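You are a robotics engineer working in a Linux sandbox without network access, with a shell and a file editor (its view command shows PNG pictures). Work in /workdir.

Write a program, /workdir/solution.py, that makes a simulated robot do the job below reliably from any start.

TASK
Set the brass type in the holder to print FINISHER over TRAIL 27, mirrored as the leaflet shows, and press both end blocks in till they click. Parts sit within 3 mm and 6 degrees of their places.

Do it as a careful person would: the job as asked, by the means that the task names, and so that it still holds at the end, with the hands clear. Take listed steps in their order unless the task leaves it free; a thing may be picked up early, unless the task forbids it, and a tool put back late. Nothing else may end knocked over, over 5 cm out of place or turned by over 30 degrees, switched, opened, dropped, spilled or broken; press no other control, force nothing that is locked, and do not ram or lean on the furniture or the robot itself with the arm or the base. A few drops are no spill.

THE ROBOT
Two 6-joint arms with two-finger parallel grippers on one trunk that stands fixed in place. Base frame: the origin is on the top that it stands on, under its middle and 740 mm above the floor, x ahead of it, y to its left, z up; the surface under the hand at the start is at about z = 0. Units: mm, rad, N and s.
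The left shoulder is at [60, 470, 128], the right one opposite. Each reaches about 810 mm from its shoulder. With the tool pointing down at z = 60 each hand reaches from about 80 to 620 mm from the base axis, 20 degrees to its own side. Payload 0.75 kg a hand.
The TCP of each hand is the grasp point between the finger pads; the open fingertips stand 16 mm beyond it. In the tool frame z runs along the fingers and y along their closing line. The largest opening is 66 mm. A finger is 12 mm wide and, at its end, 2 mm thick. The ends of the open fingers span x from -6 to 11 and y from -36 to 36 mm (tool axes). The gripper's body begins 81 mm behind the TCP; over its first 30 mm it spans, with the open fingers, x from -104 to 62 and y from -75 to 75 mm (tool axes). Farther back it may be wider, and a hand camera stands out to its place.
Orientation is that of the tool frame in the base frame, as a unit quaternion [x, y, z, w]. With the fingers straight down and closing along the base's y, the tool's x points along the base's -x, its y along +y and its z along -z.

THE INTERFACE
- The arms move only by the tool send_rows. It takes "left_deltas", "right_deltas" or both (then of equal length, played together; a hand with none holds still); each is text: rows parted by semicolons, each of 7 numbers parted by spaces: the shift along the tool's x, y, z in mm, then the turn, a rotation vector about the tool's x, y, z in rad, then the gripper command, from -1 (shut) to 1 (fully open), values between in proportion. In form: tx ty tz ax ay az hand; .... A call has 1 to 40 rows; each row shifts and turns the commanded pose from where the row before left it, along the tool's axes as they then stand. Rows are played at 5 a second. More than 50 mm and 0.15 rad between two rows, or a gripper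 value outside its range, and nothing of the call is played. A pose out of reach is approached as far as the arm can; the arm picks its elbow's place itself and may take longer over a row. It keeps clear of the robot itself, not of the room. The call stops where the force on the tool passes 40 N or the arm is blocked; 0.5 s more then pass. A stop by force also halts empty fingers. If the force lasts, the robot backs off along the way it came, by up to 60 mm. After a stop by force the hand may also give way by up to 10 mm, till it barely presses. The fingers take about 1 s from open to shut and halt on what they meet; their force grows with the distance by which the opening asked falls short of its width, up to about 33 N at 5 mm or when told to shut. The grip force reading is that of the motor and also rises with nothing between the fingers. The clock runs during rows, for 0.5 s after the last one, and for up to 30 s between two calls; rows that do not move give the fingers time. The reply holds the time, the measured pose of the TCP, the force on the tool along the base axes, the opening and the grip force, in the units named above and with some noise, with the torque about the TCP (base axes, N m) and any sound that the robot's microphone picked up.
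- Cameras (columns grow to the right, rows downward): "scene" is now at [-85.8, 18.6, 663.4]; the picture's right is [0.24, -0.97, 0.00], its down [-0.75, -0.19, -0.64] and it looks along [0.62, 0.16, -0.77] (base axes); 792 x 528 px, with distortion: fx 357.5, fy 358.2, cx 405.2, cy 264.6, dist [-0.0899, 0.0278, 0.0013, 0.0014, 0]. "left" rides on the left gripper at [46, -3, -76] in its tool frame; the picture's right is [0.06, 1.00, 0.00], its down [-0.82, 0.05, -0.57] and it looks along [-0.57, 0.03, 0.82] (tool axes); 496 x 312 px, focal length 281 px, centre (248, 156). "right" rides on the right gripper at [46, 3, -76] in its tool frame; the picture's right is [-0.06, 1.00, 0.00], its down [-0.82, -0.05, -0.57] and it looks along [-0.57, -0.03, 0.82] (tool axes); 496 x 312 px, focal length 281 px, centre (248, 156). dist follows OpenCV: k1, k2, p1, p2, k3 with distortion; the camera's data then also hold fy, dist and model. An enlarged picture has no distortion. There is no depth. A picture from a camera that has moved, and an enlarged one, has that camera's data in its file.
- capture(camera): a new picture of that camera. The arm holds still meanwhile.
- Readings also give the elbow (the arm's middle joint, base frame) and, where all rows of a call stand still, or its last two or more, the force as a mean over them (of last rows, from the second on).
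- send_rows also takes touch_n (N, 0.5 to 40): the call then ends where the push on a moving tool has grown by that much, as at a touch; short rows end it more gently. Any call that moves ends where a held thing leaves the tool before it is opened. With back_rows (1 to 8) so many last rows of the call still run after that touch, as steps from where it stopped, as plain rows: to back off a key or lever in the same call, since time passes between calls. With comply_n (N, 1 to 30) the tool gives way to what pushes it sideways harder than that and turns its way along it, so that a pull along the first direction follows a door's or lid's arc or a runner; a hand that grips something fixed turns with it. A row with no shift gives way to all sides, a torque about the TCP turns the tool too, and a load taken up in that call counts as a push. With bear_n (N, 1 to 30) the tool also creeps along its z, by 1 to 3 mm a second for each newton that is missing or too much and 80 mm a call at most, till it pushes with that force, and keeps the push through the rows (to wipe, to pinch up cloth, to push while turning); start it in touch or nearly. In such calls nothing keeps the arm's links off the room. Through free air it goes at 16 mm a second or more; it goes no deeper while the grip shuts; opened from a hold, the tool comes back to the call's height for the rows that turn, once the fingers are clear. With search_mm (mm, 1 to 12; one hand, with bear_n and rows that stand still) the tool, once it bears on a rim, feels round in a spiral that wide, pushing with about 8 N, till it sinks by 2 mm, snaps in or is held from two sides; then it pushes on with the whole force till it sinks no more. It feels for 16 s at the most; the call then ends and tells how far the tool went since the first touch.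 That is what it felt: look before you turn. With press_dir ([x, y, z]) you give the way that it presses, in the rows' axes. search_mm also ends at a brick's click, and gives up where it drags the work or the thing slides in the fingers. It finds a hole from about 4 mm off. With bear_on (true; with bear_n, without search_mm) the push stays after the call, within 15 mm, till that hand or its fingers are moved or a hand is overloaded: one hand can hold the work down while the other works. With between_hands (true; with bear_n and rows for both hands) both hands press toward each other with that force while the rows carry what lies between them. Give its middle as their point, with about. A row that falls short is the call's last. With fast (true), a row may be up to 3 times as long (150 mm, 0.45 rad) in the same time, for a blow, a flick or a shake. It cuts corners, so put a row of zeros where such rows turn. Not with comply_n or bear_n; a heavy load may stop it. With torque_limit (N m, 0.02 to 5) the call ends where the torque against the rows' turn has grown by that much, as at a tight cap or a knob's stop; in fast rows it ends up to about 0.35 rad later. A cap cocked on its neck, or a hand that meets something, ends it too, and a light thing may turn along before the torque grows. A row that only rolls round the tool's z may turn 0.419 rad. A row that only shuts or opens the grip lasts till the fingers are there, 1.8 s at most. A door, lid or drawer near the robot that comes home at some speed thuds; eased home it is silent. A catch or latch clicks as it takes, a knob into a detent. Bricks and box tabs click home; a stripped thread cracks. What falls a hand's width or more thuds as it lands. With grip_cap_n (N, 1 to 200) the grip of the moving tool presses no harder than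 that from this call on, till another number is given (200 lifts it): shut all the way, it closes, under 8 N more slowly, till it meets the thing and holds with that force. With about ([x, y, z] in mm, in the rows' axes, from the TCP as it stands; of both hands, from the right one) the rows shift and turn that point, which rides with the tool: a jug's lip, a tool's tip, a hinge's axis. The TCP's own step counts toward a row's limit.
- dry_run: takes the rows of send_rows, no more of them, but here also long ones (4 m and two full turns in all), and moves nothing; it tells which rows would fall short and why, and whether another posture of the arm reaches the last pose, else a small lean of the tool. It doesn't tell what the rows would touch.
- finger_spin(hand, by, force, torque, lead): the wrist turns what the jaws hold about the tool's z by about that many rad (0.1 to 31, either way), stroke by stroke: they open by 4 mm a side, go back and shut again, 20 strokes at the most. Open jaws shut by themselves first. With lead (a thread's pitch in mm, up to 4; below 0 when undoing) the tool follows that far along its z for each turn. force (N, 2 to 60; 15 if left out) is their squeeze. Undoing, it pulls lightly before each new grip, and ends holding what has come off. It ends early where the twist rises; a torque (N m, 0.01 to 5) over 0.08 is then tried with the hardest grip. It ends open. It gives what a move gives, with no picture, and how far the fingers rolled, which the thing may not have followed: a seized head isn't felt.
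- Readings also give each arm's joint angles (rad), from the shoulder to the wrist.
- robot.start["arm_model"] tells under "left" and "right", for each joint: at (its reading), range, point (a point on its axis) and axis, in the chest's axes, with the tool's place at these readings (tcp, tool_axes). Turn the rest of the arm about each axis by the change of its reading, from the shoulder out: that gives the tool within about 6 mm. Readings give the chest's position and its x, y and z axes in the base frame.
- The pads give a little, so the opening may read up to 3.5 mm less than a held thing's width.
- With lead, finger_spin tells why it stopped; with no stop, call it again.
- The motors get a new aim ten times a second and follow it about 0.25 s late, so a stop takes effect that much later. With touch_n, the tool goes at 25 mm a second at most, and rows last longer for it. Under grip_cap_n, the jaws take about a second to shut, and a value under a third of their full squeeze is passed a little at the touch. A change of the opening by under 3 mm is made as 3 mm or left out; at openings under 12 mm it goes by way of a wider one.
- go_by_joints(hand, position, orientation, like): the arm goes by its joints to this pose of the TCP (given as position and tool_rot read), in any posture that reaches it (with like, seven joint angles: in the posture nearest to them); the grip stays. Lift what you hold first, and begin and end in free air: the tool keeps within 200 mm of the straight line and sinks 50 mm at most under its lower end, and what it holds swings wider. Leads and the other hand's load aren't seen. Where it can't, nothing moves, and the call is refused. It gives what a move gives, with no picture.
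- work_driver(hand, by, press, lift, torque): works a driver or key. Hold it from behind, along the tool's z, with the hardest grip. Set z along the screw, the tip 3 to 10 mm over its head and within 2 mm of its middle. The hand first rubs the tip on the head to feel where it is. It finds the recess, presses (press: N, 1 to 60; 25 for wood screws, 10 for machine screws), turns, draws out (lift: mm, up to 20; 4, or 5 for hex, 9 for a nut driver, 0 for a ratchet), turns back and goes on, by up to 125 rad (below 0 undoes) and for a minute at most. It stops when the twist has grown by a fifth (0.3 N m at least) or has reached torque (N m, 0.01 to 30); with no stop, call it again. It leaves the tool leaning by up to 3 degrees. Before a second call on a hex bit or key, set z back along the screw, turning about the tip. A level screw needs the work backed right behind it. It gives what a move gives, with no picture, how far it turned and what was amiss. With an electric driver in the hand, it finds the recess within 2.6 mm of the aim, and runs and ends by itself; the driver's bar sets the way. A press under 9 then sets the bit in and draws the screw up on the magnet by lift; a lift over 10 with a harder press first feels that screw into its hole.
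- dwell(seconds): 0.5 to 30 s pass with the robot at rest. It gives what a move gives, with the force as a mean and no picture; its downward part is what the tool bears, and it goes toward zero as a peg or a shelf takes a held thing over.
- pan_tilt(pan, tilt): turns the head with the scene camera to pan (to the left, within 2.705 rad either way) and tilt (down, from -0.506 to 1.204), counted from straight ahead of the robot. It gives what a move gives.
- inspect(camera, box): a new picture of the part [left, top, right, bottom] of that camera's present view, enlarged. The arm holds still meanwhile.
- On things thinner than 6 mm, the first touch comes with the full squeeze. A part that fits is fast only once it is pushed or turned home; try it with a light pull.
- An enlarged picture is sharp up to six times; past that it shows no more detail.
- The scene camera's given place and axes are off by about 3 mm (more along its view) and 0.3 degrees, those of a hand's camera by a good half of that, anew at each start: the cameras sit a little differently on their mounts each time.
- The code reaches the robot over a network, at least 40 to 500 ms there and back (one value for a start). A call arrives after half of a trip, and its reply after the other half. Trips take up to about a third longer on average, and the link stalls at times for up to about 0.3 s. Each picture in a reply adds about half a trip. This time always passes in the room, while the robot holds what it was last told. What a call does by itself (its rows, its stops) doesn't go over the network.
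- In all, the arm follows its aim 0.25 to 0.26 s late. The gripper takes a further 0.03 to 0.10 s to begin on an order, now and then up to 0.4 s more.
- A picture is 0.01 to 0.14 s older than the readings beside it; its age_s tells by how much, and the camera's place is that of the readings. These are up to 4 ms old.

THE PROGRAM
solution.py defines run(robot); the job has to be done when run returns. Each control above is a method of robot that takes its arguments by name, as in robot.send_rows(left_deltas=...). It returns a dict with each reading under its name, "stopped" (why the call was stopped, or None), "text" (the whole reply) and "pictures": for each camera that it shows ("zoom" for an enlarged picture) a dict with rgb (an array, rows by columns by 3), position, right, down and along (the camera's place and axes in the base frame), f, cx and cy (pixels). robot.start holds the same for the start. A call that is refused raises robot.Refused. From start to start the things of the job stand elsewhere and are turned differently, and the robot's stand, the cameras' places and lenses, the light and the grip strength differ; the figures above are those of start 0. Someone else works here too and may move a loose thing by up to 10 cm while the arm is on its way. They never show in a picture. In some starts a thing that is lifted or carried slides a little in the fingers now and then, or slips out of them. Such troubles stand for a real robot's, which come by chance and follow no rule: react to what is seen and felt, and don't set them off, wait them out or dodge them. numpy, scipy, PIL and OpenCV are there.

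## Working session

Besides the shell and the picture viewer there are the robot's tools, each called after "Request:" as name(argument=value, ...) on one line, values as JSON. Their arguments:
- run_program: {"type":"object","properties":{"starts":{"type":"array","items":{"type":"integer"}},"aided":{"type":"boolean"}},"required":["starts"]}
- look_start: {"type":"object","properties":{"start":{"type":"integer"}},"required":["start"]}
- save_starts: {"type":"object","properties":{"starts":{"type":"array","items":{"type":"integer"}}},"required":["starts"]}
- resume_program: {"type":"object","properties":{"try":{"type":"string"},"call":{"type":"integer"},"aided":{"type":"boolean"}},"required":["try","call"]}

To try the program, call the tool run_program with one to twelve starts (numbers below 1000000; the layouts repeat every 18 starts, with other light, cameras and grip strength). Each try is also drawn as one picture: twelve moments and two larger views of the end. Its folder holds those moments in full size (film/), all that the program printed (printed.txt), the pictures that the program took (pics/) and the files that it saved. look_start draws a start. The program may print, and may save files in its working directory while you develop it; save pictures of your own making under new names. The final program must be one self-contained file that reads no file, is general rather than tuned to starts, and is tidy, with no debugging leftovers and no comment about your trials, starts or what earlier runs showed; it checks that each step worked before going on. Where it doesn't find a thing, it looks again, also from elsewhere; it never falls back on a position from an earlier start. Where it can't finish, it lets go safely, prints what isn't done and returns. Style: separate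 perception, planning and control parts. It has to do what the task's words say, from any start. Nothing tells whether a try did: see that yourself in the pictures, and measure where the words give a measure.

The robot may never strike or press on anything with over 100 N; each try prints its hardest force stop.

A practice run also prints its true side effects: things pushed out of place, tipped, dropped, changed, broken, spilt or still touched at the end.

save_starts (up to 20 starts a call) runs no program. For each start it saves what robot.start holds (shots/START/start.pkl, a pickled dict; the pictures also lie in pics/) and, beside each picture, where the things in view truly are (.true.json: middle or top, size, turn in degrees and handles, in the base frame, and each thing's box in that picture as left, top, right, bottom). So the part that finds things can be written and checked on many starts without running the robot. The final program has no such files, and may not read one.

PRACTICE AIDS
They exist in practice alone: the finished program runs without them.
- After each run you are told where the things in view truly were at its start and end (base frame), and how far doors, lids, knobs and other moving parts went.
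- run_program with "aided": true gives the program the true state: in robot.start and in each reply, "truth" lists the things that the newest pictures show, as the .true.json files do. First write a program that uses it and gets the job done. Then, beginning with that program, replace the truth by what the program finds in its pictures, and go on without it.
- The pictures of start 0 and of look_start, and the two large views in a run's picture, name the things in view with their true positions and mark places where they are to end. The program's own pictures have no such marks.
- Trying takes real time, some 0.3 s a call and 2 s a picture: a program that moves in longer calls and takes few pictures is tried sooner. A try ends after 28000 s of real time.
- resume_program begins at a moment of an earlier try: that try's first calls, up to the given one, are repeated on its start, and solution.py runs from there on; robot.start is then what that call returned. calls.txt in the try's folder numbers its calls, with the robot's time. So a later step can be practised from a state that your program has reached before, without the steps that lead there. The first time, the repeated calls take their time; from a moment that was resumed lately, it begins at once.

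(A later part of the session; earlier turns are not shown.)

```bash
cd /workdir; cat src/8_job.py
```

```text
class Worker:
    """The skills of one arm: looking, taking, carrying, putting down, setting and pressing."""

    def __init__(self, robot, side):
        self.arm = Arm(robot, side)
        self.table = None
        self.held = self.seat = None
        self.parked = self.calibrated = self.oriented = self.located = self.watching = False

    def look(self, ignored=None):
        """Takes a picture and brings the hand's pose and the held piece's seat up to date."""
        arm = self.arm
        view = arm.look()
        if self.held is not None:
            self.check_seat(view)
            view.paint(view.hidden, Piece(self.held.name, arm.tips @ self.seat).corners, 5)
        hide_fingers(view, arm.tips, arm.width)
        self.located = arm.hand.locate(view, arm.angles, self.table, ignored)
        return view

    def check_seat(self, view):
        arm = self.arm
        if not arm.gripping:
            raise Setback(f"{label(self.held.name)} has slipped out of the fingers")
        seat = fit_held(view, self.held.name, arm.tips, self.seat) if self.watching else self.seat
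        if seat is not None:
            self.seat = seat
        elif arm.tips[2, 3] > CARRY_HEIGHT - 10:
            raise Setback(f"{label(self.held.name)} has slid in the fingers")

    def rise(self, height=CARRY_HEIGHT):
        if self.arm.tips[2, 3] < height - 6:
            self.arm.glide(within_reach(self.arm.hand, at_height(self.arm.tips, height)))

    def draw_back(self):
        self.arm.glide(within_reach(self.arm.hand, drawn_back(self.arm.tips)))

    def travel(self, goal):
        self.rise()
        self.parked = False
        for waypoint in plan_route(self.arm.hand, self.arm.angles, goal, self.table):
            self.arm.glide(waypoint)

    def park(self):
        """Takes the empty hand out of the head camera's view and the other arm's way."""
        arm = self.arm
        if self.parked:
            return
        shoulder = arm.chain.shoulder
        goal = make_pose((shoulder[0] + 240, shoulder[1] + 70 * (shoulder[1] > 0), SURVEY_HEIGHT)) @ FINGERS_DOWN
        if self.table is None:
            self.rise(SURVEY_HEIGHT - 50)
        else:
            self.travel(goal)
        arm.jump(goal)
        self.parked = True
        self.calibrated = self.calibrated or arm.hand.calibrate_mount(arm.look(), arm.width)

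    def orient(self):
        """Finds the hand's errors for the first time, from high over the holder or a tray."""
        shoulder = self.arm.chain.shoulder
        for thing in sorted([self.table.holder] + self.table.trays, key=lambda pose: norm(pose[:3, 3] - shoulder)):
            toward = (thing[:3, 3] - shoulder) * (1, 1, 0)
            place = shoulder + unit(toward) * np.clip(norm(toward) - 20, 250, 520)
            for height in (120, 90):
                self.travel(at_height(level_pose(place, np.arctan2(toward[1], toward[0])) @ FINGERS_DOWN, height))
                self.look()
            if self.located:
                self.oriented = True
                return
        raise Setback(f"the {self.arm.side} hand's camera does not find the holder or a tray")

    def look_from(self, pose):
        """The view from a pose, with the fingers wide open; None if the hand does not get there."""
        self.arm.opening = FULL_OPENING
        try:
            self.travel(pose)
        except Setback:
            self.park()
            return None
        return self.look()

    def circle(self, point):
        """Close views of a point from all the sides that the hand can reach."""
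        return [self.arm.look_closer(view, point) for pose in plan_circling(self.arm.hand, self.table, point)
                if (view := self.look_from(pose))]

    def sight(self, piece, reach):
        """The pose of a loose piece as the hand's camera sees it."""
        view = self.look(piece)
        seen = confirm(view, piece, reach, 1.5) if piece.upright else confirm_fallen(view, self.table, piece, reach)
        if seen is None:
            raise Setback(f"{label(piece.name)} is not where it was")
        piece.pose = seen.pose
        return seen.pose

    def take(self, move):
        """Picks a piece up. It leaves the map even if this fails, so that it is then examined anew."""
        arm, piece = self.arm, move.piece
        arm.opening = move.opening
        arm.hand.failed_grips.append(piece.pose @ move.grip)
        self.travel(drawn_back(piece.pose @ move.grip))
        try:
            arm.settle(self.sight(piece, 9) @ move.grip @ make_pose(-17 * UP), (1.5, 1.5, 3))
            arm.settle(self.sight(piece, 3) @ move.grip, (1.2, 1.0, 1.0))
        finally:
            self.table.loose.remove(piece)
        miss = difference(inverse(arm.tips) @ piece.pose @ move.grip, np.eye(4))
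        arm.set_opening(0.0)
        width = piece.width_in(move.grip)
        least, most = (width - 1.2, width + 1.2) if piece.upright else (TYPE_WIDTH - 2, width + 3.5)
        if not least < arm.width + PAD_GIVE < most:
            raise Setback(f"the fingers did not close squarely on {label(piece.name)}")
        arm.hand.failed_grips.pop()
        self.held, self.watching = piece, piece.upright
        self.seat = make_pose(miss[:3] * (1, 0, 1), miss[3:] * (0, 1, 0)) @ inverse(move.grip)
        self.rise(max(CARRY_HEIGHT, arm.tips[2, 3] + 20))
        self.look()

    def holding_at(self, pose):
        """The pose of the tips that has the held piece in this pose."""
        return pose @ inverse(self.seat)

    def release(self, opening):
        """Lets go and draws the hand back. An upright piece is checked and returns to the map."""
        piece, self.held = self.held, None
        piece.pose = pose = self.arm.tips @ self.seat
        self.arm.set_opening(opening)
        self.draw_back()
        if self.watching:
            piece.pose = at_height(level_pose(pose[:3, 3], yaw_of(pose)), self.table.ground(pose[:3, 3]))
            self.table.loose.append(piece)
            piece.pose = at_height(self.sight(piece, 4), self.table.ground(pose[:3, 3]))

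    def put_down(self, goal, opening):
        self.travel(at_height(self.holding_at(goal), CARRY_HEIGHT))
        self.look()
        self.arm.glide(self.holding_at(raised(goal, 7)))
        self.look()
        self.arm.stroke(self.holding_at(raised(goal, -1)), SLOW)
        self.release(opening)

    def free_hand(self):
        """Empties the hand after a setback: what it still holds goes onto a bare spot."""
        arm = self.arm
        if self.held is not None:
            origin, self.held.pose = self.held.pose, arm.tips @ self.seat
            arm.set_opening(0.0)
            if arm.gripping:
                self.watching, opening = False, float(round(arm.width) + 16)
                self.put_down(plan_landing(arm.hand, self.table, self.held, inverse(self.seat), opening, origin), opening)
        self.held = None
        if arm.opening == 0:
            arm.set_opening(max(arm.width + 8, 12.0))
        if arm.tips[2, 3] < CARRY_HEIGHT - 6:
            self.draw_back()

    def offset_from(self, slot):
        """Where the held piece's foot is from a slot, along the holder's axes."""
        return ((self.arm.tips @ self.seat)[:3, 3] - slot[:3, 3]) @ self.table.holder[:3, :3]

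    def beside(self, slot, offset):
        """The pose of the tips that has the held piece's foot at this offset from a slot."""
        return self.holding_at(make_pose(self.table.holder[:3, :3] @ offset) @ slot)

    def enter_channel(self, slot, above, below):
        """Lowers the held piece into its channel; above and below are how far short of its slot it keeps."""
        arm = self.arm
        self.travel(at_height(self.beside(slot, (-above, 0, 0)), CARRY_HEIGHT))
        self.look()
        grip = inverse(self.seat)
        if not (7.5 < grip[2, 3] < 18 and abs(grip[0, 3]) < 7 and slant(grip) < 28 * DEG):
            raise Setback(f"{label(self.held.name)} sits badly in the fingers")
        arm.settle(self.beside(slot, (-above, 0, 32)), (3, 3, 8))
        for _ in range(5):
            arm.glide(self.beside(slot, (-above, 0, 12)), 3 * SLOW)
            self.look()
            arm.settle(self.beside(slot, (-below, 0, 11)), (1.2, 0.8, 2))
            arm.stroke(self.beside(slot, (-below, 0, 2)), SLOW)
            self.look()
            if self.offset_from(slot)[2] < 5:
                return
        raise Setback(f"{label(self.held.name)} does not enter the channel")

    def set_type(self, slot, slack):
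        """Lowers the held type into its channel short of its slot and slides it up to the line."""
        self.enter_channel(slot, slack + 3.5, slack + 3.5)
        for push in (1.0, 2.0, 3.0):
            self.arm.stroke(self.beside(slot, (push, 0, 0.5)), SLOW)
            self.look()
            if self.offset_from(slot)[0] > -0.7:
                break
        self.release(CHANNEL_OPENING)

    def set_block(self, slot):
        """Lowers the held end block into its slot and presses on it with the fingertips till it clicks."""
        arm = self.arm
        self.enter_channel(slot, 0.5, 0.0)
        clicks = arm.clicks
        arm.stroke(self.beside(slot, (0, 0, 1)), SLOW)
        self.release(CHANNEL_OPENING)
        top = level_pose(apply(slot, BLOCK_HEIGHT * UP), yaw_of(self.table.holder)) @ FINGERS_DOWN
        arm.set_opening(8.0)
        arm.settle(raised(top, 10), (1, 1, 2))
        before = arm.clicks
        for depth in (6, 10, 14, 18, 23, 30):
            if arm.stroke(raised(top, -depth), SLOW) is not None or arm.clicks > before:
                break
        self.rise()
        if arm.clicks == clicks:
            raise Setback("an end block did not click")


# ======================================================================================
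# The job
# ======================================================================================

PATIENCE = 16  # rounds in a row without a further piece set


class Job:
    """Works in rounds. Each begins with a fresh map of the table and goes on until a step fails."""

    def __init__(self, robot):
        self.surveyor = Surveyor(robot)
        self.workers = {side: Worker(robot, side) for side in ("left", "right")}
        self.hands = [worker.arm.hand for worker in self.workers.values()]
        self.table = self.handled = None
        self.filled = [0] * len(LINES)
        self.spare_homes, self.upset = {}, set()

    def undone(self):
        """What is left to do, in words."""
        left = []
        for line, text in enumerate(LINES):
            count = len(self.table.lines[line]) if self.table else 0
            if count < len(text):
                left.append(f'"{text[count:]}" of the line "{text}" is not set')
            if count <= len(text):
                left.append(f'the end block of the line "{text}" is not clicked in')
        return left

    def worker(self, side):
        """The worker of this side, ready and with the other arm out of its way."""
        for other, worker in self.workers.items():
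            if other != side:
                worker.park()
        if not self.workers[side].oriented:
            self.workers[side].orient()
        return self.workers[side]

    def withdraw(self):
        for worker in self.workers.values():
            worker.free_hand()
            worker.park()

    def survey(self):
        """Maps the table anew. Type that turns out to stand in its slot joins its line."""
        self.withdraw()
        self.table = table = self.surveyor.survey(self.table, self.filled)
        for worker in self.workers.values():
            worker.table = table
        if self.lacking():
            self.find_lacking()
        for (line, text), piece in itertools.product(enumerate(LINES), list(table.loose)):
            count = len(table.lines[line])
            if piece.name == text[count:count + 1] and piece.is_in(table.slot(line, count)):
                self.join(line, piece)

    def join(self, line, piece):
        self.table.loose.remove(piece)
        self.table.lines[line].append(piece)
        self.filled[line] = len(self.table.lines[line])

    def lacking(self):
        """The names of the pieces that the map lacks, unless those whose faces are not read make up for them."""
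        names = [piece.name for piece in self.table.pieces]
        wanted = collections.Counter([*"".join(LINES), *BLOCK * len(LINES), *self.spare_homes])
        lacking = wanted - collections.Counter(names)
        return set(lacking) if sum(lacking.values()) > names.count(None) else set()

    def strays(self):
        """Where a lost piece may be: the head camera's strays, the lines' open ends, the hand cameras' strays."""
        yield from self.table.strays
        for line, pieces in enumerate(self.table.lines):
            if len(pieces) < len(LINES[line]):
                yield Stray(None, Piece(None, self.table.slot(line, len(pieces))).middle, [])
        for hand in self.hands:
            for pose in plan_lookouts(hand, self.table):
                if view := self.worker(hand.side).look_from(pose):
                    balance_colours(view)
                    yield from find_strays(view, self.table, 3)

    def find_lacking(self):
        """Examines strays from all sides until no piece is lacking."""
        examined = []
        for stray in self.strays():
            if stray.is_among(examined) or not self.table.is_near(stray.point):
                continue
            examined.append(stray)
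            hands = sorted(self.hands, key=lambda hand: norm(hand.chain.shoulder - stray.point))
            hand = max(hands, key=lambda hand: len(plan_circling(hand, self.table, stray.point)))
            stray = replace(stray, views=stray.views + self.worker(hand.side).circle(stray.point))
            while len(stray.views) > 1 and self.lacking() and (piece := examine(stray, self.table, self.lacking())):
                self.table.loose.append(piece.facing_like(self.handled.pose if self.handled else self.table.holder))
            if not self.lacking():
                return

    def take(self, move):
        self.handled = move.piece
        self.worker(move.side).take(move)

    def put_down(self, move):
        self.workers[move.side].put_down(move.goal, move.opening)

    def plan(self, piece, slot, direct=True):
        """The piece's next move. A grip that has failed is tried again only if there is no other."""
        move = plan_move(self.hands, self.table, piece, slot, direct)
        if move is None and any(hand.failed_grips for hand in self.hands):
            for hand in self.hands:
                hand.failed_grips.clear()
            return self.plan(piece, slot, direct)
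        return move

    def tidy(self):
        """Moves one piece that lies on the holder or is not upright to a bare spot. Tells if there was one.

        Where the fingers have no room at any of them, a neighbour is moved first.
        """
        astray = [piece for piece in self.table.loose if not piece.upright or self.table.ground(piece.middle) == BED_TOP]
        astray.sort(key=lambda piece: -piece.middle[2])
        neighbours = [other for other in self.table.loose
                      if other not in astray and any(norm(other.middle - piece.middle) < 45 for piece in astray)]
        for piece in astray + neighbours:
            if move := self.plan(piece, self.table.slot(0, 0), direct=False):
                self.upset.add(piece.name)
                self.take(move)
                self.put_down(move)
                return True
        if astray:
            raise Setback(f"{label(astray[0].name)} has fallen where no hand can take it")
        return False

    def fetch(self, name, slot):
        """Has an arm take a piece of this name for a slot, by way of a bare spot if need be. Gives its move."""
        pieces = [piece for piece in self.table.loose if piece.name == name]
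        if not pieces:
            raise Setback(f"{label(name)} is not in sight")
        piece = min(pieces, key=lambda piece: norm(piece.middle - slot[:3, 3]))
        for _ in range(3):
            move = self.plan(piece, slot)
            if move is None:
                break
            self.take(move)
            if move.final:
                return move
            self.put_down(move)
        raise Setback(f"{label(name)} cannot be brought to its place")

    def note_spares(self):
        """Notes where the spare type stands, and whether a falling piece has knocked any over or round."""
        spares = {piece.name: piece.pose for piece in self.table.loose if piece.name in GLYPHS.keys() - set("".join(LINES))}
        for name, home in self.spare_homes.items():
            pose = spares.get(name)
            if pose is None or (angle_between(pose, home) > 20 * DEG and norm(pose[:3, 3] - home[:3, 3]) < 25):
                self.upset.add(name)
        self.spare_homes.update({name: pose for name, pose in spares.items() if name not in self.upset})

    def restore_spares(self):
        for name in self.upset & self.spare_homes.keys() & {piece.name for piece in self.table.loose}:
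            self.put_down(self.fetch(name, self.spare_homes[name]))
            self.upset.remove(name)

    def set_next(self, line):
        """Sets the next piece of a line, or its end block."""
        table, pieces = self.table, self.table.lines[line]
        name, slot = (LINES[line] + BLOCK)[len(pieces)], table.slot(line, len(pieces))
        move = self.fetch(name, slot)
        self.filled[line] = len(pieces)
        if name == BLOCK:
            self.workers[move.side].set_block(move.goal)
        else:
            slack = -apply(inverse(table.slot(line, len(pieces) - 1)), pieces[-1].middle)[0] if pieces else 0.0
            self.workers[move.side].set_type(move.goal, max(slack, 0.0))
            if not move.piece.is_in(slot):
                raise Setback(f"{label(name)} is not in its slot")
        self.join(line, move.piece)

    def work(self):
        """One round. Tells whether its map showed the job done."""
        self.survey()
        self.note_spares()
        if self.tidy():
            return False
        done = not self.undone()
        for with_block, (line, text) in itertools.product((False, True), enumerate(LINES)):
            while len(self.table.lines[line]) < len(text) + with_block:
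                self.set_next(line)
        self.restore_spares()
        self.withdraw()
        return done


def run(robot):
    job = Job(robot)
    best = idle = 0
    while idle < PATIENCE:
        try:
            if job.work():
                print("Both lines are set and both end blocks have clicked.")
                return
        except (Setback, robot.Refused) as setback:
            print(f"Setback: {setback}.")
        best, idle = max(best, sum(job.filled)), 0 if sum(job.filled) > best else idle + 1
    try:
        job.withdraw()
    except (Setback, robot.Refused) as setback:
        print(f"The hands could not be taken clear: {setback}.")
    print(f"Not done: {'; '.join(job.undone()) or 'the last check of the table'}.")
```

```bash
cd /workdir; cat src/1_base.py src/3_models.py
```

```text
"""Sets brass type in a hot-foil holder and locks both lines with their end blocks.

The head camera maps the table. Each hand camera then fixes its hand against that map and
against the piece that it handles, because the arms' own readings are millimetres off.
One arm sets every piece; the other brings over what the first cannot reach.

Parts: geometry, the things of the job, perception, planning, control, the job.
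Units are mm and rad; a pose is a 4 x 4 matrix in the base frame.
"""
import collections
import functools
import itertools
from dataclasses import dataclass, field, replace

import cv2
import numpy as np
from scipy.spatial import ConvexHull
from scipy.spatial.transform import Rotation

# ======================================================================================
# Geometry
# ======================================================================================

DEG = np.pi / 180
UP = np.array([0.0, 0.0, 1.0])


def make_pose(shift=(0, 0, 0), turn=(0, 0, 0)):
    """The pose with this position and rotation vector."""
    pose = np.eye(4)
    pose[:3, :3] = cv2.Rodrigues(np.array(turn, float))[0]
    pose[:3, 3] = shift
    return pose


def level_pose(position, yaw):
    return make_pose(position, (0, 0, yaw))


def inverse(pose):
    return np.linalg.inv(pose)


def apply(pose, points):
    return np.asarray(points, float) @ pose[:3, :3].T + pose[:3, 3]


def raised(pose, height):
    return make_pose((0, 0, height)) @ pose


def at_height(pose, height):
    return raised(pose, height - pose[2, 3])


def yaw_of(pose):
    return np.arctan2(pose[1, 0], pose[0, 0])


def turn_of(matrix):
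    return Rotation.from_matrix(matrix[:3, :3]).as_rotvec()


def difference(pose, other):
    """The shift and the turn, in base axes, that lead from other to pose."""
    return np.r_[pose[:3, 3] - other[:3, 3], turn_of(pose[:3, :3] @ other[:3, :3].T)]


def angle_between(pose, other):
    return norm(difference(pose, other)[3:])


def norm(vectors):
    return np.linalg.norm(vectors, axis=-1)


def unit(vectors):
    return vectors / (norm(vectors)[..., None] + 1e-12)


def stacked_corners(*levels):
    """The corners of level rectangles, each given by its two half sizes and its height."""
    return np.array([(x * sx, y * sy, z) for x, y, z in levels for sx in (-1, 1) for sy in (-1, 1)], float)


def box_corners(half_x, half_y, low, high):
    return stacked_corners((half_x, half_y, low), (half_x, half_y, high))


def grid(*axes):
    return np.stack(np.meshgrid(*axes, indexing="ij"), -1).reshape(-1, len(axes))


# ======================================================================================
# The things of the job
# ======================================================================================
# Each thing's frame lies under its middle. The holder's x points to the red stops and its
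# y to the first line; a piece that is set has the holder's axes.

BLANK, BLOCK = " ", "#"
LINES = ("FINISHER", "TRAIL 27")
SYMMETRIC = ("H", "I", "N", BLANK, BLOCK, None)
HALF_TURN = level_pose((0, 0, 0), np.pi)
QUARTER_TURNS = np.rint([make_pose(turn=turn) for turn in Rotation.create_group("O").as_rotvec()])

TYPE_WIDTH, TYPE_DEPTH, TYPE_SHOULDER, TYPE_HEIGHT = 15.0, 20.0, 21.0, 23.0
BLOCK_HALF, BLOCK_HEIGHT = (9.0, 10.0), 20.0
TYPE_SHAPE = stacked_corners((6.5, 9, 0), (7.5, 10, 1.2), (7.5, 10, TYPE_SHOULDER))
BLOCK_SHAPE = stacked_corners((6.5, 9, 0), (9, 10, 4), (9, 10, 19.3), (8, 10, BLOCK_HEIGHT))
TRAY_HALF, TRAY_FLOOR, TRAY_RIM = (79.6, 84.4), 6.0, 12.0
PLATE_HALF, PLATE_TOP = (100.0, 62.0), 8.0
BED_HALF, BED_TOP = (82.0, 47.0), 20.0
RAIL_TOP, RAIL_END, RAIL_WIDTH, RAILS_HALF = 28.0, 78.3, 5.0, (78.0, 41.3)
CHANNEL_Y, CHANNEL_HALF = (27.1, -27.1), (70.25, 10.5)
LABEL_MIDDLE, LABEL_HALF = (-30.4, -55.0), (35.5, 5.4)
CARTON_HALF = (90.0, 90.0, 40.0)
LEAFLET_HALF, LEAFLET_SLOPE = (215.0, 135.0), 62 * DEG

# The mirrored faces seen from above, in tenths of a mm; the metal lies left of each loop.
GLYPH_OUTLINES = {
    "A": "-16,84 -61,-84 -35,-84 -24,-41 24,-41 35,-84 61,-84 16,84 / 0,56 17,-14 -17,-14",
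    "E": "61,84 -57,84 -57,56 30,56 30,15 -50,15 -50,-13 30,-13 30,-56 -61,-56 -61,-84 61,-84",
    "F": "-61,84 -61,56 26,56 26,5 -58,5 -58,-23 26,-23 26,-84 61,-84 61,84",
    "H": "-61,84 -61,-84 -31,-84 -31,-12 31,-12 31,-84 61,-84 61,84 31,84 31,17 -31,17 -31,84",
    "I": "-18,84 -18,-84 18,-84 18,84",
    "L": "61,84 26,84 26,-56 -61,-56 -61,-84 61,-84",
    "N": "-61,84 -61,-84 -27,-84 34,41 34,-84 61,-84 61,84 27,84 -34,-41 -34,84",
    "P": "-36,78 -51,65 -59,46 -62,25 -56,2 -41,-16 -19,-25 29,-25 29,-84 61,-84 61,84 -12,84"
         " / 30,56 29,3 -12,3 -27,14 -30,34 -23,50 -9,56",
    "R": "-35,78 -52,59 -56,29 -49,1 -28,-15 -62,-84 -30,-84 0,-20 31,-20 31,-84 60,-84 60,84 -13,84"
         " / 31,56 31,7 -11,7 -24,15 -28,35 -21,51 -10,56",
    "S": "8,84 -17,83 -35,77 -48,66 -58,43 -29,39 -19,56 1,60 19,57 26,46 26,36 19,24 -38,7 -52,-5"
         " -58,-18 -61,-37 -56,-60 -37,-77 -15,-83 12,-83 38,-76 52,-64 61,-45 59,-38 34,-33 24,-53"
         " 0,-58 -19,-55 -30,-46 -32,-31 -22,-18 34,-2 48,11 55,27 54,52 45,69 30,79",
    "T": "-61,84 -61,56 -15,56 -15,-84 15,-84 15,56 61,56 61,84",
    "2": "-33,77 -47,65 -54,52 -54,22 -38,-4 4,-38 20,-56 -58,-56 -58,-84 58,-84 57,-60 50,-45 27,-20"
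         " -12,13 -23,33 -19,50 -5,57 14,54 25,34 56,36 50,59 36,74 15,83 -7,85",
    "5": "-49,84 -49,58 19,58 22,20 -1,28 -23,27 -46,15 -58,-9 -60,-33 -54,-53 -43,-69 -22,-81 10,-85"
         " 36,-78 53,-61 60,-40 30,-37 14,-58 -6,-57 -17,-51 -24,-40 -25,-19 -18,-5 -5,1 9,0 24,-10"
         " 55,-9 49,84",
    "7": "-57,84 -57,58 -17,-12 -6,-47 -1,-84 34,-84 30,-51 23,-25 9,5 -25,56 57,56 57,84",
}
GLYPHS = {name: [np.array([pair.split(",") for pair in loop.split()], float) / 10 for loop in text.split("/")]
          for name, text in GLYPH_OUTLINES.items()}


def label(name):
    return {BLANK: "the blank", BLOCK: "an end block", None: "a piece"}.get(name, f"the {name}")


class Setback(Exception):
    """A step did not work; the job goes on from a fresh look at the table."""


@dataclass(eq=False)
class Piece:
    """A piece of type or an end block. Type whose face has not been read has no name."""
    name: str
    pose: np.ndarray

    @property
    def size(self):
        if self.name == BLOCK:
            return np.array([2 * BLOCK_HALF[0], 2 * BLOCK_HALF[1], BLOCK_HEIGHT])
        return np.array([TYPE_WIDTH, TYPE_DEPTH, TYPE_SHOULDER])

    @property
    def corners(self):
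        return apply(self.pose, box_corners(*self.size[:2] / 2, 0, self.size[2]))

    @property
    def middle(self):
        return apply(self.pose, UP * self.size / 2)

    @property
    def upright(self):
        return self.pose[2, 2] > 0.9

    def width_in(self, grip):
        return abs(grip[:3, 1]) @ self.size

    def nudged(self, turn, shift=(0, 0, 0)):
        """The piece turned about the upright through its middle, and shifted."""
        return Piece(self.name, level_pose(self.middle + shift, turn) @ make_pose(-self.middle) @ self.pose)

    def facing_like(self, pose):
        """The piece, or its half turn if that looks the same and is nearer to this pose's way round."""
        if self.name in SYMMETRIC and (self.pose * pose)[:3, :2].sum() < 0:
            return Piece(self.name, self.pose @ HALF_TURN)
        return self

    def is_in(self, slot):
        miss = difference(inverse(slot) @ self.facing_like(slot).pose, np.eye(4))
        return norm(miss[:3]) < (2.8 if self.name in GLYPHS else 4.5) and norm(miss[3:]) < 6 * DEG


@dataclass
class Stray:
    """A patch of brass (no name) or of an end block's blue that no known piece explains, with its close views."""
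    name: str
    point: np.ndarray
    views: list

    def is_among(self, others):
        return any(other.name == self.name and norm(other.point - self.point) < 15 for other in others)


@dataclass
class Table:
    """What is known of the table: its fittings, its bare spots, the loose pieces and those in each line."""
    holder: np.ndarray
    leaflet: np.ndarray = None
    bare: np.ndarray = None
    trays: list = field(default_factory=list)
    cartons: list = field(default_factory=list)
    strays: list = field(default_factory=list)
    loose: list = field(default_factory=list)
    lines: tuple = field(default_factory=lambda: ([], []))

    @property
    def pieces(self):
        return self.loose + self.lines[0] + self.lines[1]

    def slot(self, line, index):
        """Where the piece with this index belongs in a line; the end block sits at the channel's other end."""
        is_block = index == len(LINES[line])
        x = BLOCK_HALF[0] - CHANNEL_HALF[0] if is_block else CHANNEL_HALF[0] - (index + 0.5) * TYPE_WIDTH
        return self.holder @ make_pose((x, CHANNEL_Y[line], BED_TOP))

    def is_near(self, point):
        """Whether a piece that fell or was shifted can have got to this place."""
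        return any(norm((point - thing[:3, 3])[:2]) < 300 for thing in [self.holder] + self.trays)

    def ground(self, point):
        """The height of what a piece at this place stands on."""
        place = abs(apply(inverse(self.holder), point)[:2])
        if np.all(place < BED_HALF):
            return BED_TOP
        if np.all(place < PLATE_HALF):
            return PLATE_TOP
        in_tray = any(np.all(abs(apply(inverse(tray), point)[:2]) < TRAY_HALF) for tray in self.trays)
        return TRAY_FLOOR if in_tray else 0.0


# ======================================================================================
# Perception: how each thing looks
# ======================================================================================

LIKENESS = 0.88


def rounded_outline(eye, pose, half, top, radius, tone, spacing, slack):
    core = box_corners(half[0] - radius, half[1] - radius, radius, top - radius)
    return outline_edges(eye, apply(pose, core), tone, spacing, slack, radius)


def behind_bed(eye, points):
    """Which points are hidden by the bed or its rails; all in the holder's frame."""
    hidden = np.zeros(len(points), bool)
    for top, half in ((BED_TOP, BED_HALF), (RAIL_TOP, RAILS_HALF)):
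        crossings = points + (eye - points) * (top - points[:, 2:]) / (eye[2] - points[:, 2:])
        hidden |= (points[:, 2] < top - 2) & np.all(abs(crossings[:, :2]) < half, 1)
    return hidden


def holder_edges(eye, pose):
    plate = rounded_outline(eye, pose, PLATE_HALF, PLATE_TOP, 1.5, DARK, 3, 0.2)
    plate[apply(inverse(pose), plate[:, POINT])[:, 2] < PLATE_TOP / 2, SLACK] = 1.5
    bed = stacked_corners((*BED_HALF, BED_TOP), (*RAILS_HALF, RAIL_TOP))
    parts = [plate, outline_edges(eye, apply(pose, bed), BRIGHT, 3, 0.3),
             loop_edges(pose, rectangle(*LABEL_HALF) + LABEL_MIDDLE, PLATE_TOP, BRIGHT, 2)]
    half = (RAIL_END - CHANNEL_HALF[0]) / 2
    stop = np.vstack([box_corners(half, CHANNEL_HALF[1], RAIL_TOP - 1.4, RAIL_TOP - 1.3),
                      box_corners(half - 1.3, CHANNEL_HALF[1], RAIL_TOP - 0.1, RAIL_TOP)])
    for y in CHANNEL_Y:
        parts.append(outline_edges(eye, apply(pose, stop + (RAIL_END - half, y, 0)), REDDISH, 2, 0.3))
    edges = np.vstack(parts)
    return edges[~behind_bed(apply(inverse(pose), eye), apply(inverse(pose), edges[:, POINT]))]


def tray_edges(eye, pose):
    return rounded_outline(eye, pose, TRAY_HALF, TRAY_RIM, 2.0, REDDISH, 6, 0.8)


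@functools.lru_cache(None)
def glyph_edges(name):
    return np.vstack([loop_edges(np.eye(4), loop, TYPE_HEIGHT, BRIGHT, 1.5) for loop in GLYPHS[name]])


@functools.lru_cache(None)
def glyph_picture(name, per_mm):
    """The glyph's face as View.plane_pixels(pose, 7, 9, per_mm) shows it."""
    size = np.array([14 * per_mm + 1, 18 * per_mm + 1])
    fine = np.zeros(8 * size[::-1], np.uint8)
    cv2.fillPoly(fine, [np.int32(np.rint(8 * per_mm * loop + 4 * size - 0.5)) for loop in GLYPHS[name]], 255)
    return cv2.GaussianBlur(cv2.resize(np.float32(fine), size, interpolation=cv2.INTER_AREA), (0, 0), 0.4 * per_mm)


def block_edges(eye, pose):
    top = loop_edges(pose, rectangle(BLOCK_HALF[0] - 0.5, BLOCK_HALF[1]), BLOCK_HEIGHT - 0.3, ANY_CHANGE, 0.7, 0.25)
    facing = top[:, OUTWARD] @ unit(eye - top[0, POINT]) > 0.2
    return np.vstack([outline_edges(eye, apply(pose, BLOCK_SHAPE), BLUISH, 1.0, 0.1), top[facing]])


def piece_edges(eye, name, pose):
    if name == BLOCK:
        return block_edges(eye, pose)
    eye = apply(inverse(pose), eye)
    half = np.array([TYPE_WIDTH, TYPE_DEPTH]) / 2
    body = outline_edges(eye, TYPE_SHAPE, BRASSY, 1.5, 0.3)
    sight = unit(eye - TYPE_SHOULDER * UP)
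    if name is None or sight[2] < 0.3:
        return moved(body, pose)
    body = body[body[:, POINT][:, 2] < TYPE_SHOULDER - 0.1]
    face = loop_edges(np.eye(4), rectangle(*half - 0.15), TYPE_SHOULDER, UNRED, 1.2, 0.15)
    if name == BLANK:
        return moved(np.vstack([body, face]), pose)
    # A wall of the relief that faces the camera may look like the glyph or like its dark ground.
    glyph = glyph_edges(name).copy()
    wall = np.maximum(glyph[:, OUTWARD] @ sight, 0)
    glyph[wall > 0, 2] = (TYPE_SHOULDER + TYPE_HEIGHT) / 2
    glyph[:, SLACK] += 1.2 * wall
    return moved(np.vstack([body, face[face[:, OUTWARD] @ sight > 0.15], glyph]), pose)


def glyph_likeness(view, name, pose, reach=0):
    """The correlation of the picture with this glyph on a piece within reach of this pose."""
    patch = view.colours(view.plane_pixels(pose @ make_pose(UP * TYPE_HEIGHT), 7 + reach, 9 + reach, 3))[..., 1].copy()
    return float(cv2.matchTemplate(patch, glyph_picture(name, 3), cv2.TM_CCOEFF_NORMED).max())


def fit_resting(view, name, guess, height_doubt=0.0):
    """Fits a piece that may shift and turn on what it rests on."""
    return fit_model(view, lambda pose: piece_edges(view.eye, name, pose), guess,
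                     [5, 5, height_doubt, 0, 0, 0.2], (1.6, 1.2, 0.8), make_pose(Piece(name, guess).middle))


def read_glyph(view, foot, reach, names=tuple(GLYPHS)):
    """Reads the upright type that stands within reach of this point. Gives its likeness and the piece."""
    trials = []
    for yaw in np.arange(0, 360, 10) * DEG:
        pose = level_pose(foot, yaw)
        patch = view.colours(view.plane_pixels(raised(pose, TYPE_HEIGHT), 7 + reach, 9 + reach, 2))[..., 1].copy()
        for name in names:
            _, score, _, at = cv2.minMaxLoc(cv2.matchTemplate(patch, glyph_picture(name, 2), cv2.TM_CCOEFF_NORMED))
            trials.append((score, name, pose @ make_pose((at[0] / 2 - reach, at[1] / 2 - reach, 0))))
    trials.sort(key=lambda trial: -trial[0])
    pieces = [Piece(name, fit_resting(view, name, pose).pose) for _, name, pose in trials[:8]]
    return max(((glyph_likeness(view, piece.name, piece.pose), piece) for piece in pieces), key=lambda pair: pair[0])


def confirm(view, piece, reach=3.0, height_doubt=0.0):
    """The piece as this view shows it, if it still stands within reach of where it is thought to be."""
    poses = [piece.nudged(turn * DEG).pose for turn in (-6, 0, 6)]
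    _, pose, shift = search_model(view, lambda pose: piece_edges(view.eye, piece.name, pose), poses, reach, 0.8)[0]
    fit = fit_resting(view, piece.name, slid(view, pose, shift, 18), height_doubt)
    between_rails = piece.pose[2, 3] > BED_TOP - 4
    there = fit.support > (0.45 if between_rails else 0.6) and fit.seen > 20
    if piece.name in GLYPHS:
        there = glyph_likeness(view, piece.name, fit.pose) > (min(0.7, 1.5 - fit.support) if there else LIKENESS)
    return Piece(piece.name, fit.pose) if there else None


def confirm_in_line(view, piece):
    """Like confirm, for a piece whose sides are hidden by the rails and by its neighbours."""
    if piece.name in GLYPHS:
        return confirm(view, piece, 5) or (piece if glyph_likeness(view, piece.name, piece.pose, 2) > 0.72 else None)
    top = view.plane_pixels(piece.pose @ make_pose(UP * piece.size), *piece.size[:2] / 2 - 2.5, 1)
    red, _, blue = np.moveaxis(view.colours(top), -1, 0)
    reddest = 0.8 * blue if piece.name == BLOCK else 0.6 * np.median(view.rgb[..., 1])
    return piece if np.mean(red < reddest) > 0.9 else None


def finger_outline(side, opening):
    """A finger's outline as its hand's camera sees it, in the frame of the fingertips."""
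    return np.array([(15.9, 24.7, -53.0), (4.92, 1.93, 0), (4.92, 0, 0), (-4.92, 0, 0), (-31.5, 7.35, -75.0)]) \
        * (1, side, 1) + (0, side * opening / 2, 0)


def finger_edges(pose, opening):
    parts = []
    for side in (-1, 1):
        points = apply(pose, finger_outline(side, opening))
        inward = -side * pose[:3, 1]
        parts += [edge_rows(points[1], points[1] + 0.65 * (points[0] - points[1]), pose[:3, 0], DARK, 1.5, 0.1),
                  edge_rows(points[2], points[3], inward, DARK, 1.3, 0.1),
                  edge_rows(points[3], points[4], inward, DARK, 2.0, 0.1)]
    return np.vstack(parts)


def hide_fingers(view, tips, opening):
    for side in (-1, 1):
        root = np.array([(-5, 45, -75.0), (22, 45, -66.0), (23.5, 5, -62.0)]) * (1, side, 1) + (0, side * opening / 2, 0)
        outline = finger_outline(side, opening)
        view.paint(view.hidden, apply(tips, outline), 0.008 * view.focal)
        view.paint(view.hidden, apply(tips, np.vstack([root, outline[-1]])), 0.008 * view.focal)
```

```bash
cd /workdir/dev; cat fv.py hooks.py wrap.py build.sh ed.py; cat solution_spare.py; for s in 40 41 42; do echo == $s; cat ../runs/028_start$s/printed.txt | sort | uniq -c; done
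```

```text
"fv.py RUN:call,call -> crops of the views of fallenN.pkl"
import sys,pickle,sol
from sol import *
def load(r,n):
    V,t,name,pt=pickle.load(open(f'/workdir/runs/{r}/fallen{n}.pkl','rb'));vs=[]
    for d in V: v=View.__new__(View);v.__dict__=d;v.rgb=np.float32(v.rgb);vs.append(v)
    return vs,t,name,pt
def crop(v,pt,mm=30,S=200):
    c=v.project(pt);h=mm*v.focal/v.depth(pt);k=S/2/h
    return cv2.warpAffine(np.uint8(v.rgb)[...,::-1],np.array([[k,0,S/2-k*c[0]],[0,k,S/2-k*c[1]]]),(S,S),flags=cv2.INTER_CUBIC)
if __name__=='__main__':
    rows=[]
    for a in sys.argv[1:]:
        r,ns=a.split(':')
        for n in ns.split(','):
            vs,t,name,pt=load(r,n);ims=[crop(v,pt) for v in vs];cv2.putText(ims[0],n,(2,14),0,.5,(0,0,255))
            rows.append(np.hstack(ims+[ims[0]*0]*(5-len(ims))))
    cv2.imwrite('/tmp/a.png',np.vstack(rows))
def _g(r,b,arm,goal,speed=FAST,free=False,**k):
    log('  glide' if free else '  touch',arm.side[0],goal[:3,3],'miss',six(inverse(goal)@arm.tips),'F%.0f'%norm(arm.reply[arm.side+'_contact_force']))
    S.data.append(('mv',arm.side,S.n,free,b,arm.hand.solve(goal),arm.angles,six(inverse(goal)@arm.tips),np.array(arm.reply[arm.side+'_contact_force']),S.fr));S.fr=None
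patch(sol.Arm,'stroke',_g,lambda arm,*a,**k:arm.angles);S.fr=None
patch(sol.Friction,'learn',before=lambda s,loads,ways,lags:setattr(S,'fr',(loads,ways,lags,s.lag(loads,ways))))
patch(sol.Arm,'set_opening',lambda r,b,arm,o:log('  grip',o,'w',arm.width,'f',arm.reply[arm.side+'_grasp_force']))
patch(sol.Arm,'jump',lambda r,b,arm,goal:log('  jump',arm.side[0],six(inverse(goal)@arm.tips)))
patch(sol,'fit_landmarks',lambda f,b,*a:log('    loc n%d s%.2f'%(f.seen,f.support),f.offset*U,'sd',np.sqrt(np.diag(f.covariance))*U))
def _h(r,b,v,n,t,s):
    f=max(S.fits,key=lambda f:f.support) if r is None else min(S.fits,key=lambda f:abs(f.pose-t@r).sum())
    log('    held',None if r is None else np.r_[apply(r,UP*12),np.arcsin(r[0,2])/DEG],'n%d s%.2f'%(f.seen,f.support))
patch(sol,'fit_held',_h,lambda *a:S.fits.clear());S.fits=[]
patch(sol,'fit_model',lambda f,b,*a,**k:(setattr(S,'fit',f),S.fits.append(f)))
patch(sol,'glyph_likeness',lambda f,b,*a,**k:setattr(S,'lk',f));S.lk=0
def _c(r,b,v,p,*a,**k):
    if v.focal<500 or r is None: log('    confirm',repr(p.name),None if r is None else six(inverse(p.pose)@r.pose),'s%.2f l%.2f'%(S.fit.support,S.lk))
patch(sol,'confirm',_c)
patch(sol.Surveyor,'survey',lambda t,b,*a:log('SURVEY',t.holder[:2,3],'leaf',None if t.leaflet is None else t.leaflet[:3,3],'trays',len(t.trays),'bare',len(t.bare),'strays',[(x.name,*x.point.round().astype(int).tolist()) for x in t.strays],len(t.loose),' '.join('%r(%.0f,%.0f,%.0f)'%(p.name,*p.pose[:2,3],yaw_of(p.pose)/DEG) for p in t.loose)))
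patch(sol.Worker,'take',before=lambda w,m:log('TAKE',m.side,repr(m.piece.name),m.piece.middle,'up',m.piece.pose[2,:3],'->',m.goal[:3,3],'up',m.goal[2,:3],'pitch %.0f/%.0f'%tuple(np.arcsin((p@m.grip)[2,0])/DEG for p in (m.piece.pose,m.goal)),m.opening,'final' if m.final else ''))
for _n in ('put_down','set_type','set_block','circle'):
    patch(sol.Worker,_n,before=lambda w,*a,_n=_n:log(_n.upper(),w.arm.side,a[0] if _n=='circle' else ''))
patch(sol,'fit_body',lambda r,b,*a:setattr(S,'fb',r[0]))
def _ff(r,b,views,table,name,point):
    log('FALLEN',len(views),'%.2f'%S.fb,None if r is None else (r.name,r.middle.round(1).tolist(),r.pose[2,:3].round(2).tolist()))
    def pack(v): v=copy.copy(v);v.rgb=np.uint8(np.clip(v.rgb,0,255));return v.__dict__
    pickle.dump(([pack(v) for v in views],table,name,point),open('fallen%d.pkl'%S.n,'wb'))
patch(sol,'find_lying',_ff)
patch(sol,'find_standing',lambda r,b,*a:r and log('STANDING',r.name,r.middle,'%.0f'%(yaw_of(r.pose)/DEG)))
patch(sol,'confirm_fallen',lambda r,b,v,t,p,*a:log('    confirm_fallen',None if r is None else r.middle-p.middle))
patch(sol,'plan_move',lambda r,b,*a,**k:(time.process_time()-b>1.5 or r is None) and log('PLAN',r is not None,'%.1fs'%(time.process_time()-b)),lambda *a,**k:time.process_time())
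patch(sol.Worker,'offset_from',lambda r,b,*a:log('   offset',r))
patch(sol.Setback,'__init__',before=lambda s,*a:log('SETBACK',*a))
patch(sol.Job,'__init__',before=lambda s,*a:setattr(S,'job',s))
patch(sol,'confirm_in_line',lambda r,b,v,p:S.ln.append('%s%s%s'%(p.name,'%.2f'%S.lk if p.name in GLYPHS else '','' if r is p else '?' if r else '!')));S.ln=[]
patch(sol.Surveyor,'read_lines',lambda r,b,v,t,f:S.ln and log('LINE',[len(l) for l in t.lines],' '.join(S.ln)),lambda *a:S.ln.clear())
import copy
patch(sol.Worker,'look',lambda v,b,w,ignored=None,**k:S.data.append(('look',w.arm.side,S.n,v.pose.copy(),w.arm.tips,w.arm.width,w.held and w.held.name,w.seat,copy.deepcopy((ignored,dataclasses.replace(w.table,bare=None,strays=[]))),w.located)))
import dataclasses
"dev wrapper: records replies, traces skills"
import sol,pickle,time,traceback,sys,numpy as np,functools,gzip
from sol import *
np.set_printoptions(precision=1,suppress=True,linewidth=200)
class S: drop=0;rng=None;n=0;t=0;f=None;data=[];job=None
def log(*a): print('%4d %6.1f'%(S.n,S.t),*a,file=S.f,flush=True)
class Rec:
    def __init__(s,robot):
        s.r=robot;s.start=robot.start;s.Refused=robot.Refused;s.f=open('replies.pkl','wb');pickle.dump(robot.start,s.f)
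    def __getattr__(s,k):
        def call(**kw):
            if S.drop and k=='send_rows': kw=stress(kw)
            try: r=getattr(s.r,k)(**kw)
            except s.Refused as e: pickle.dump((k,kw,str(e)),s.f);log('REFUSED',k,e);raise
            S.n+=1;S.t=r.get('t',S.t);c=dict(r);c['pictures']={n:{a:b for a,b in p.items() if a!='rgb'} for n,p in r.get('pictures',{}).items()}
            pickle.dump((k,kw,c),s.f);s.f.flush();note(k,r);return r
        return call
def stress(kw):
    (key,rows),=kw.items();rows=[r.split() for r in rows.split(';')];w=S.job.workers[key[:-7]];a=w.arm
    if S.rng is None: S.rng=np.random.default_rng()
    z0,z1=a.tips[2,3],a.commanded[2,3]-16
    if w.held is None or a.opening or len(rows)<6 or z1<55 or S.rng.random()>S.drop*(1 if z0>55 else .6)*(1 if w.watching else .3): return kw
    k=int(S.rng.integers(0 if z0>55 else 3,len(rows)))
    for r in rows[k:]: r[6]='%.3f'%((a.width+12)/33-1)
    log('DROP',repr(w.held.name),k,len(rows))
    return {key:';'.join(' '.join(r) for r in (rows+[['0']*6+[rows[-1][6]]]*2+[['0']*6+['-1']]*4)[:40])}
def note(k,r):
    if k not in('inspect','capture'):
        x=[l for l in r['text'].split('\n') if not l.startswith(('t:','left_','right_','left joints','right joints','stop','chest','head pan'))]
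        if x or r.get('stopped'): log('TEXT',k,r.get('stopped'),x)
def patch(o,name,after=None,before=None):
    f=getattr(o,name)
    @functools.wraps(f)
    def g(*a,**k):
        b=before(*a,**k) if before else None
        r=f(*a,**k)
        if after: after(r,b,*a,**k)
        return r
    setattr(o,name,staticmethod(g) if isinstance(vars(o).get(name),staticmethod) else g)
U=np.array([1,1,1,1/DEG,1/DEG,1/DEG])
def six(T): return difference(T,np.eye(4))*U
exec(open('/workdir/dev/hooks.py').read())
def main(robot,fn=None,rec=True,quiet=False):
    if quiet: sol.print=lambda s:s.startswith('Setback') or print(s[:40])
    S.f=open('trace.txt' if rec else '/tmp/trace.txt','w');t=time.process_time()
    try: (fn or sol.run)(Rec(robot) if rec else robot)
    except Exception: traceback.print_exc(file=S.f);print(traceback.format_exc()[-100:])
    log('cpu',time.process_time()-t)
    if rec: pickle.dump(S.data,open('data.pkl','wb'))
cd /workdir; export LC_ALL=C; cat $(ls src/[0-9]*.py | sort) > dev/sol.py
import glob
def F(n): return glob.glob('/workdir/src/%s_*.py'%n)[0]
def sub(n,*pairs):
    p=F(n);s=open(p).read()
    for a,b in zip(pairs[::2],pairs[1::2]):
        assert s.count(a)==1,(p,a,s.count(a));s=s.replace(a,b)
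    open(p,'w').write(s)
def block(n,a,b,new):
    p=F(n);s=open(p).read();i=s.index(a);j=s.index(b,i+1) if b else len(s);open(p,'w').write(s[:i]+new+s[j:])
import sys; sys.path.insert(0,'/workdir/dev')
import wrap,sol,numpy as np
from sol import *
wrap.S.drop=.1
todo={2:'P',9:'5'}
def before(job,line):
    name=todo.pop(sum(job.filled),None)
    if not name: return
    p=[p for p in job.table.loose if p.name==name][0];m=job.plan(p,job.table.slot(0,0),False);job.take(m);w=job.workers[m.side];a=w.arm
    wrap.log('KNOCK',name)
    for pitch in (45,-45,30,-30):
        g=at_height(a.tips,75)@pitched(pitch)
        if a.hand.solve(g) is not None and has_room(g,36.,obstacles(job.table)): a.glide(g);break
    a.set_opening(40.);w.look()
wrap.patch(sol.Job,'set_next',before=before)
def run(robot): wrap.main(robot,quiet=True)
== 40
      1 Not done: the last check of the table.
== 41
      1 Not done: the last check of the table.
== 42
      1 Not done: the last check of the table.
```

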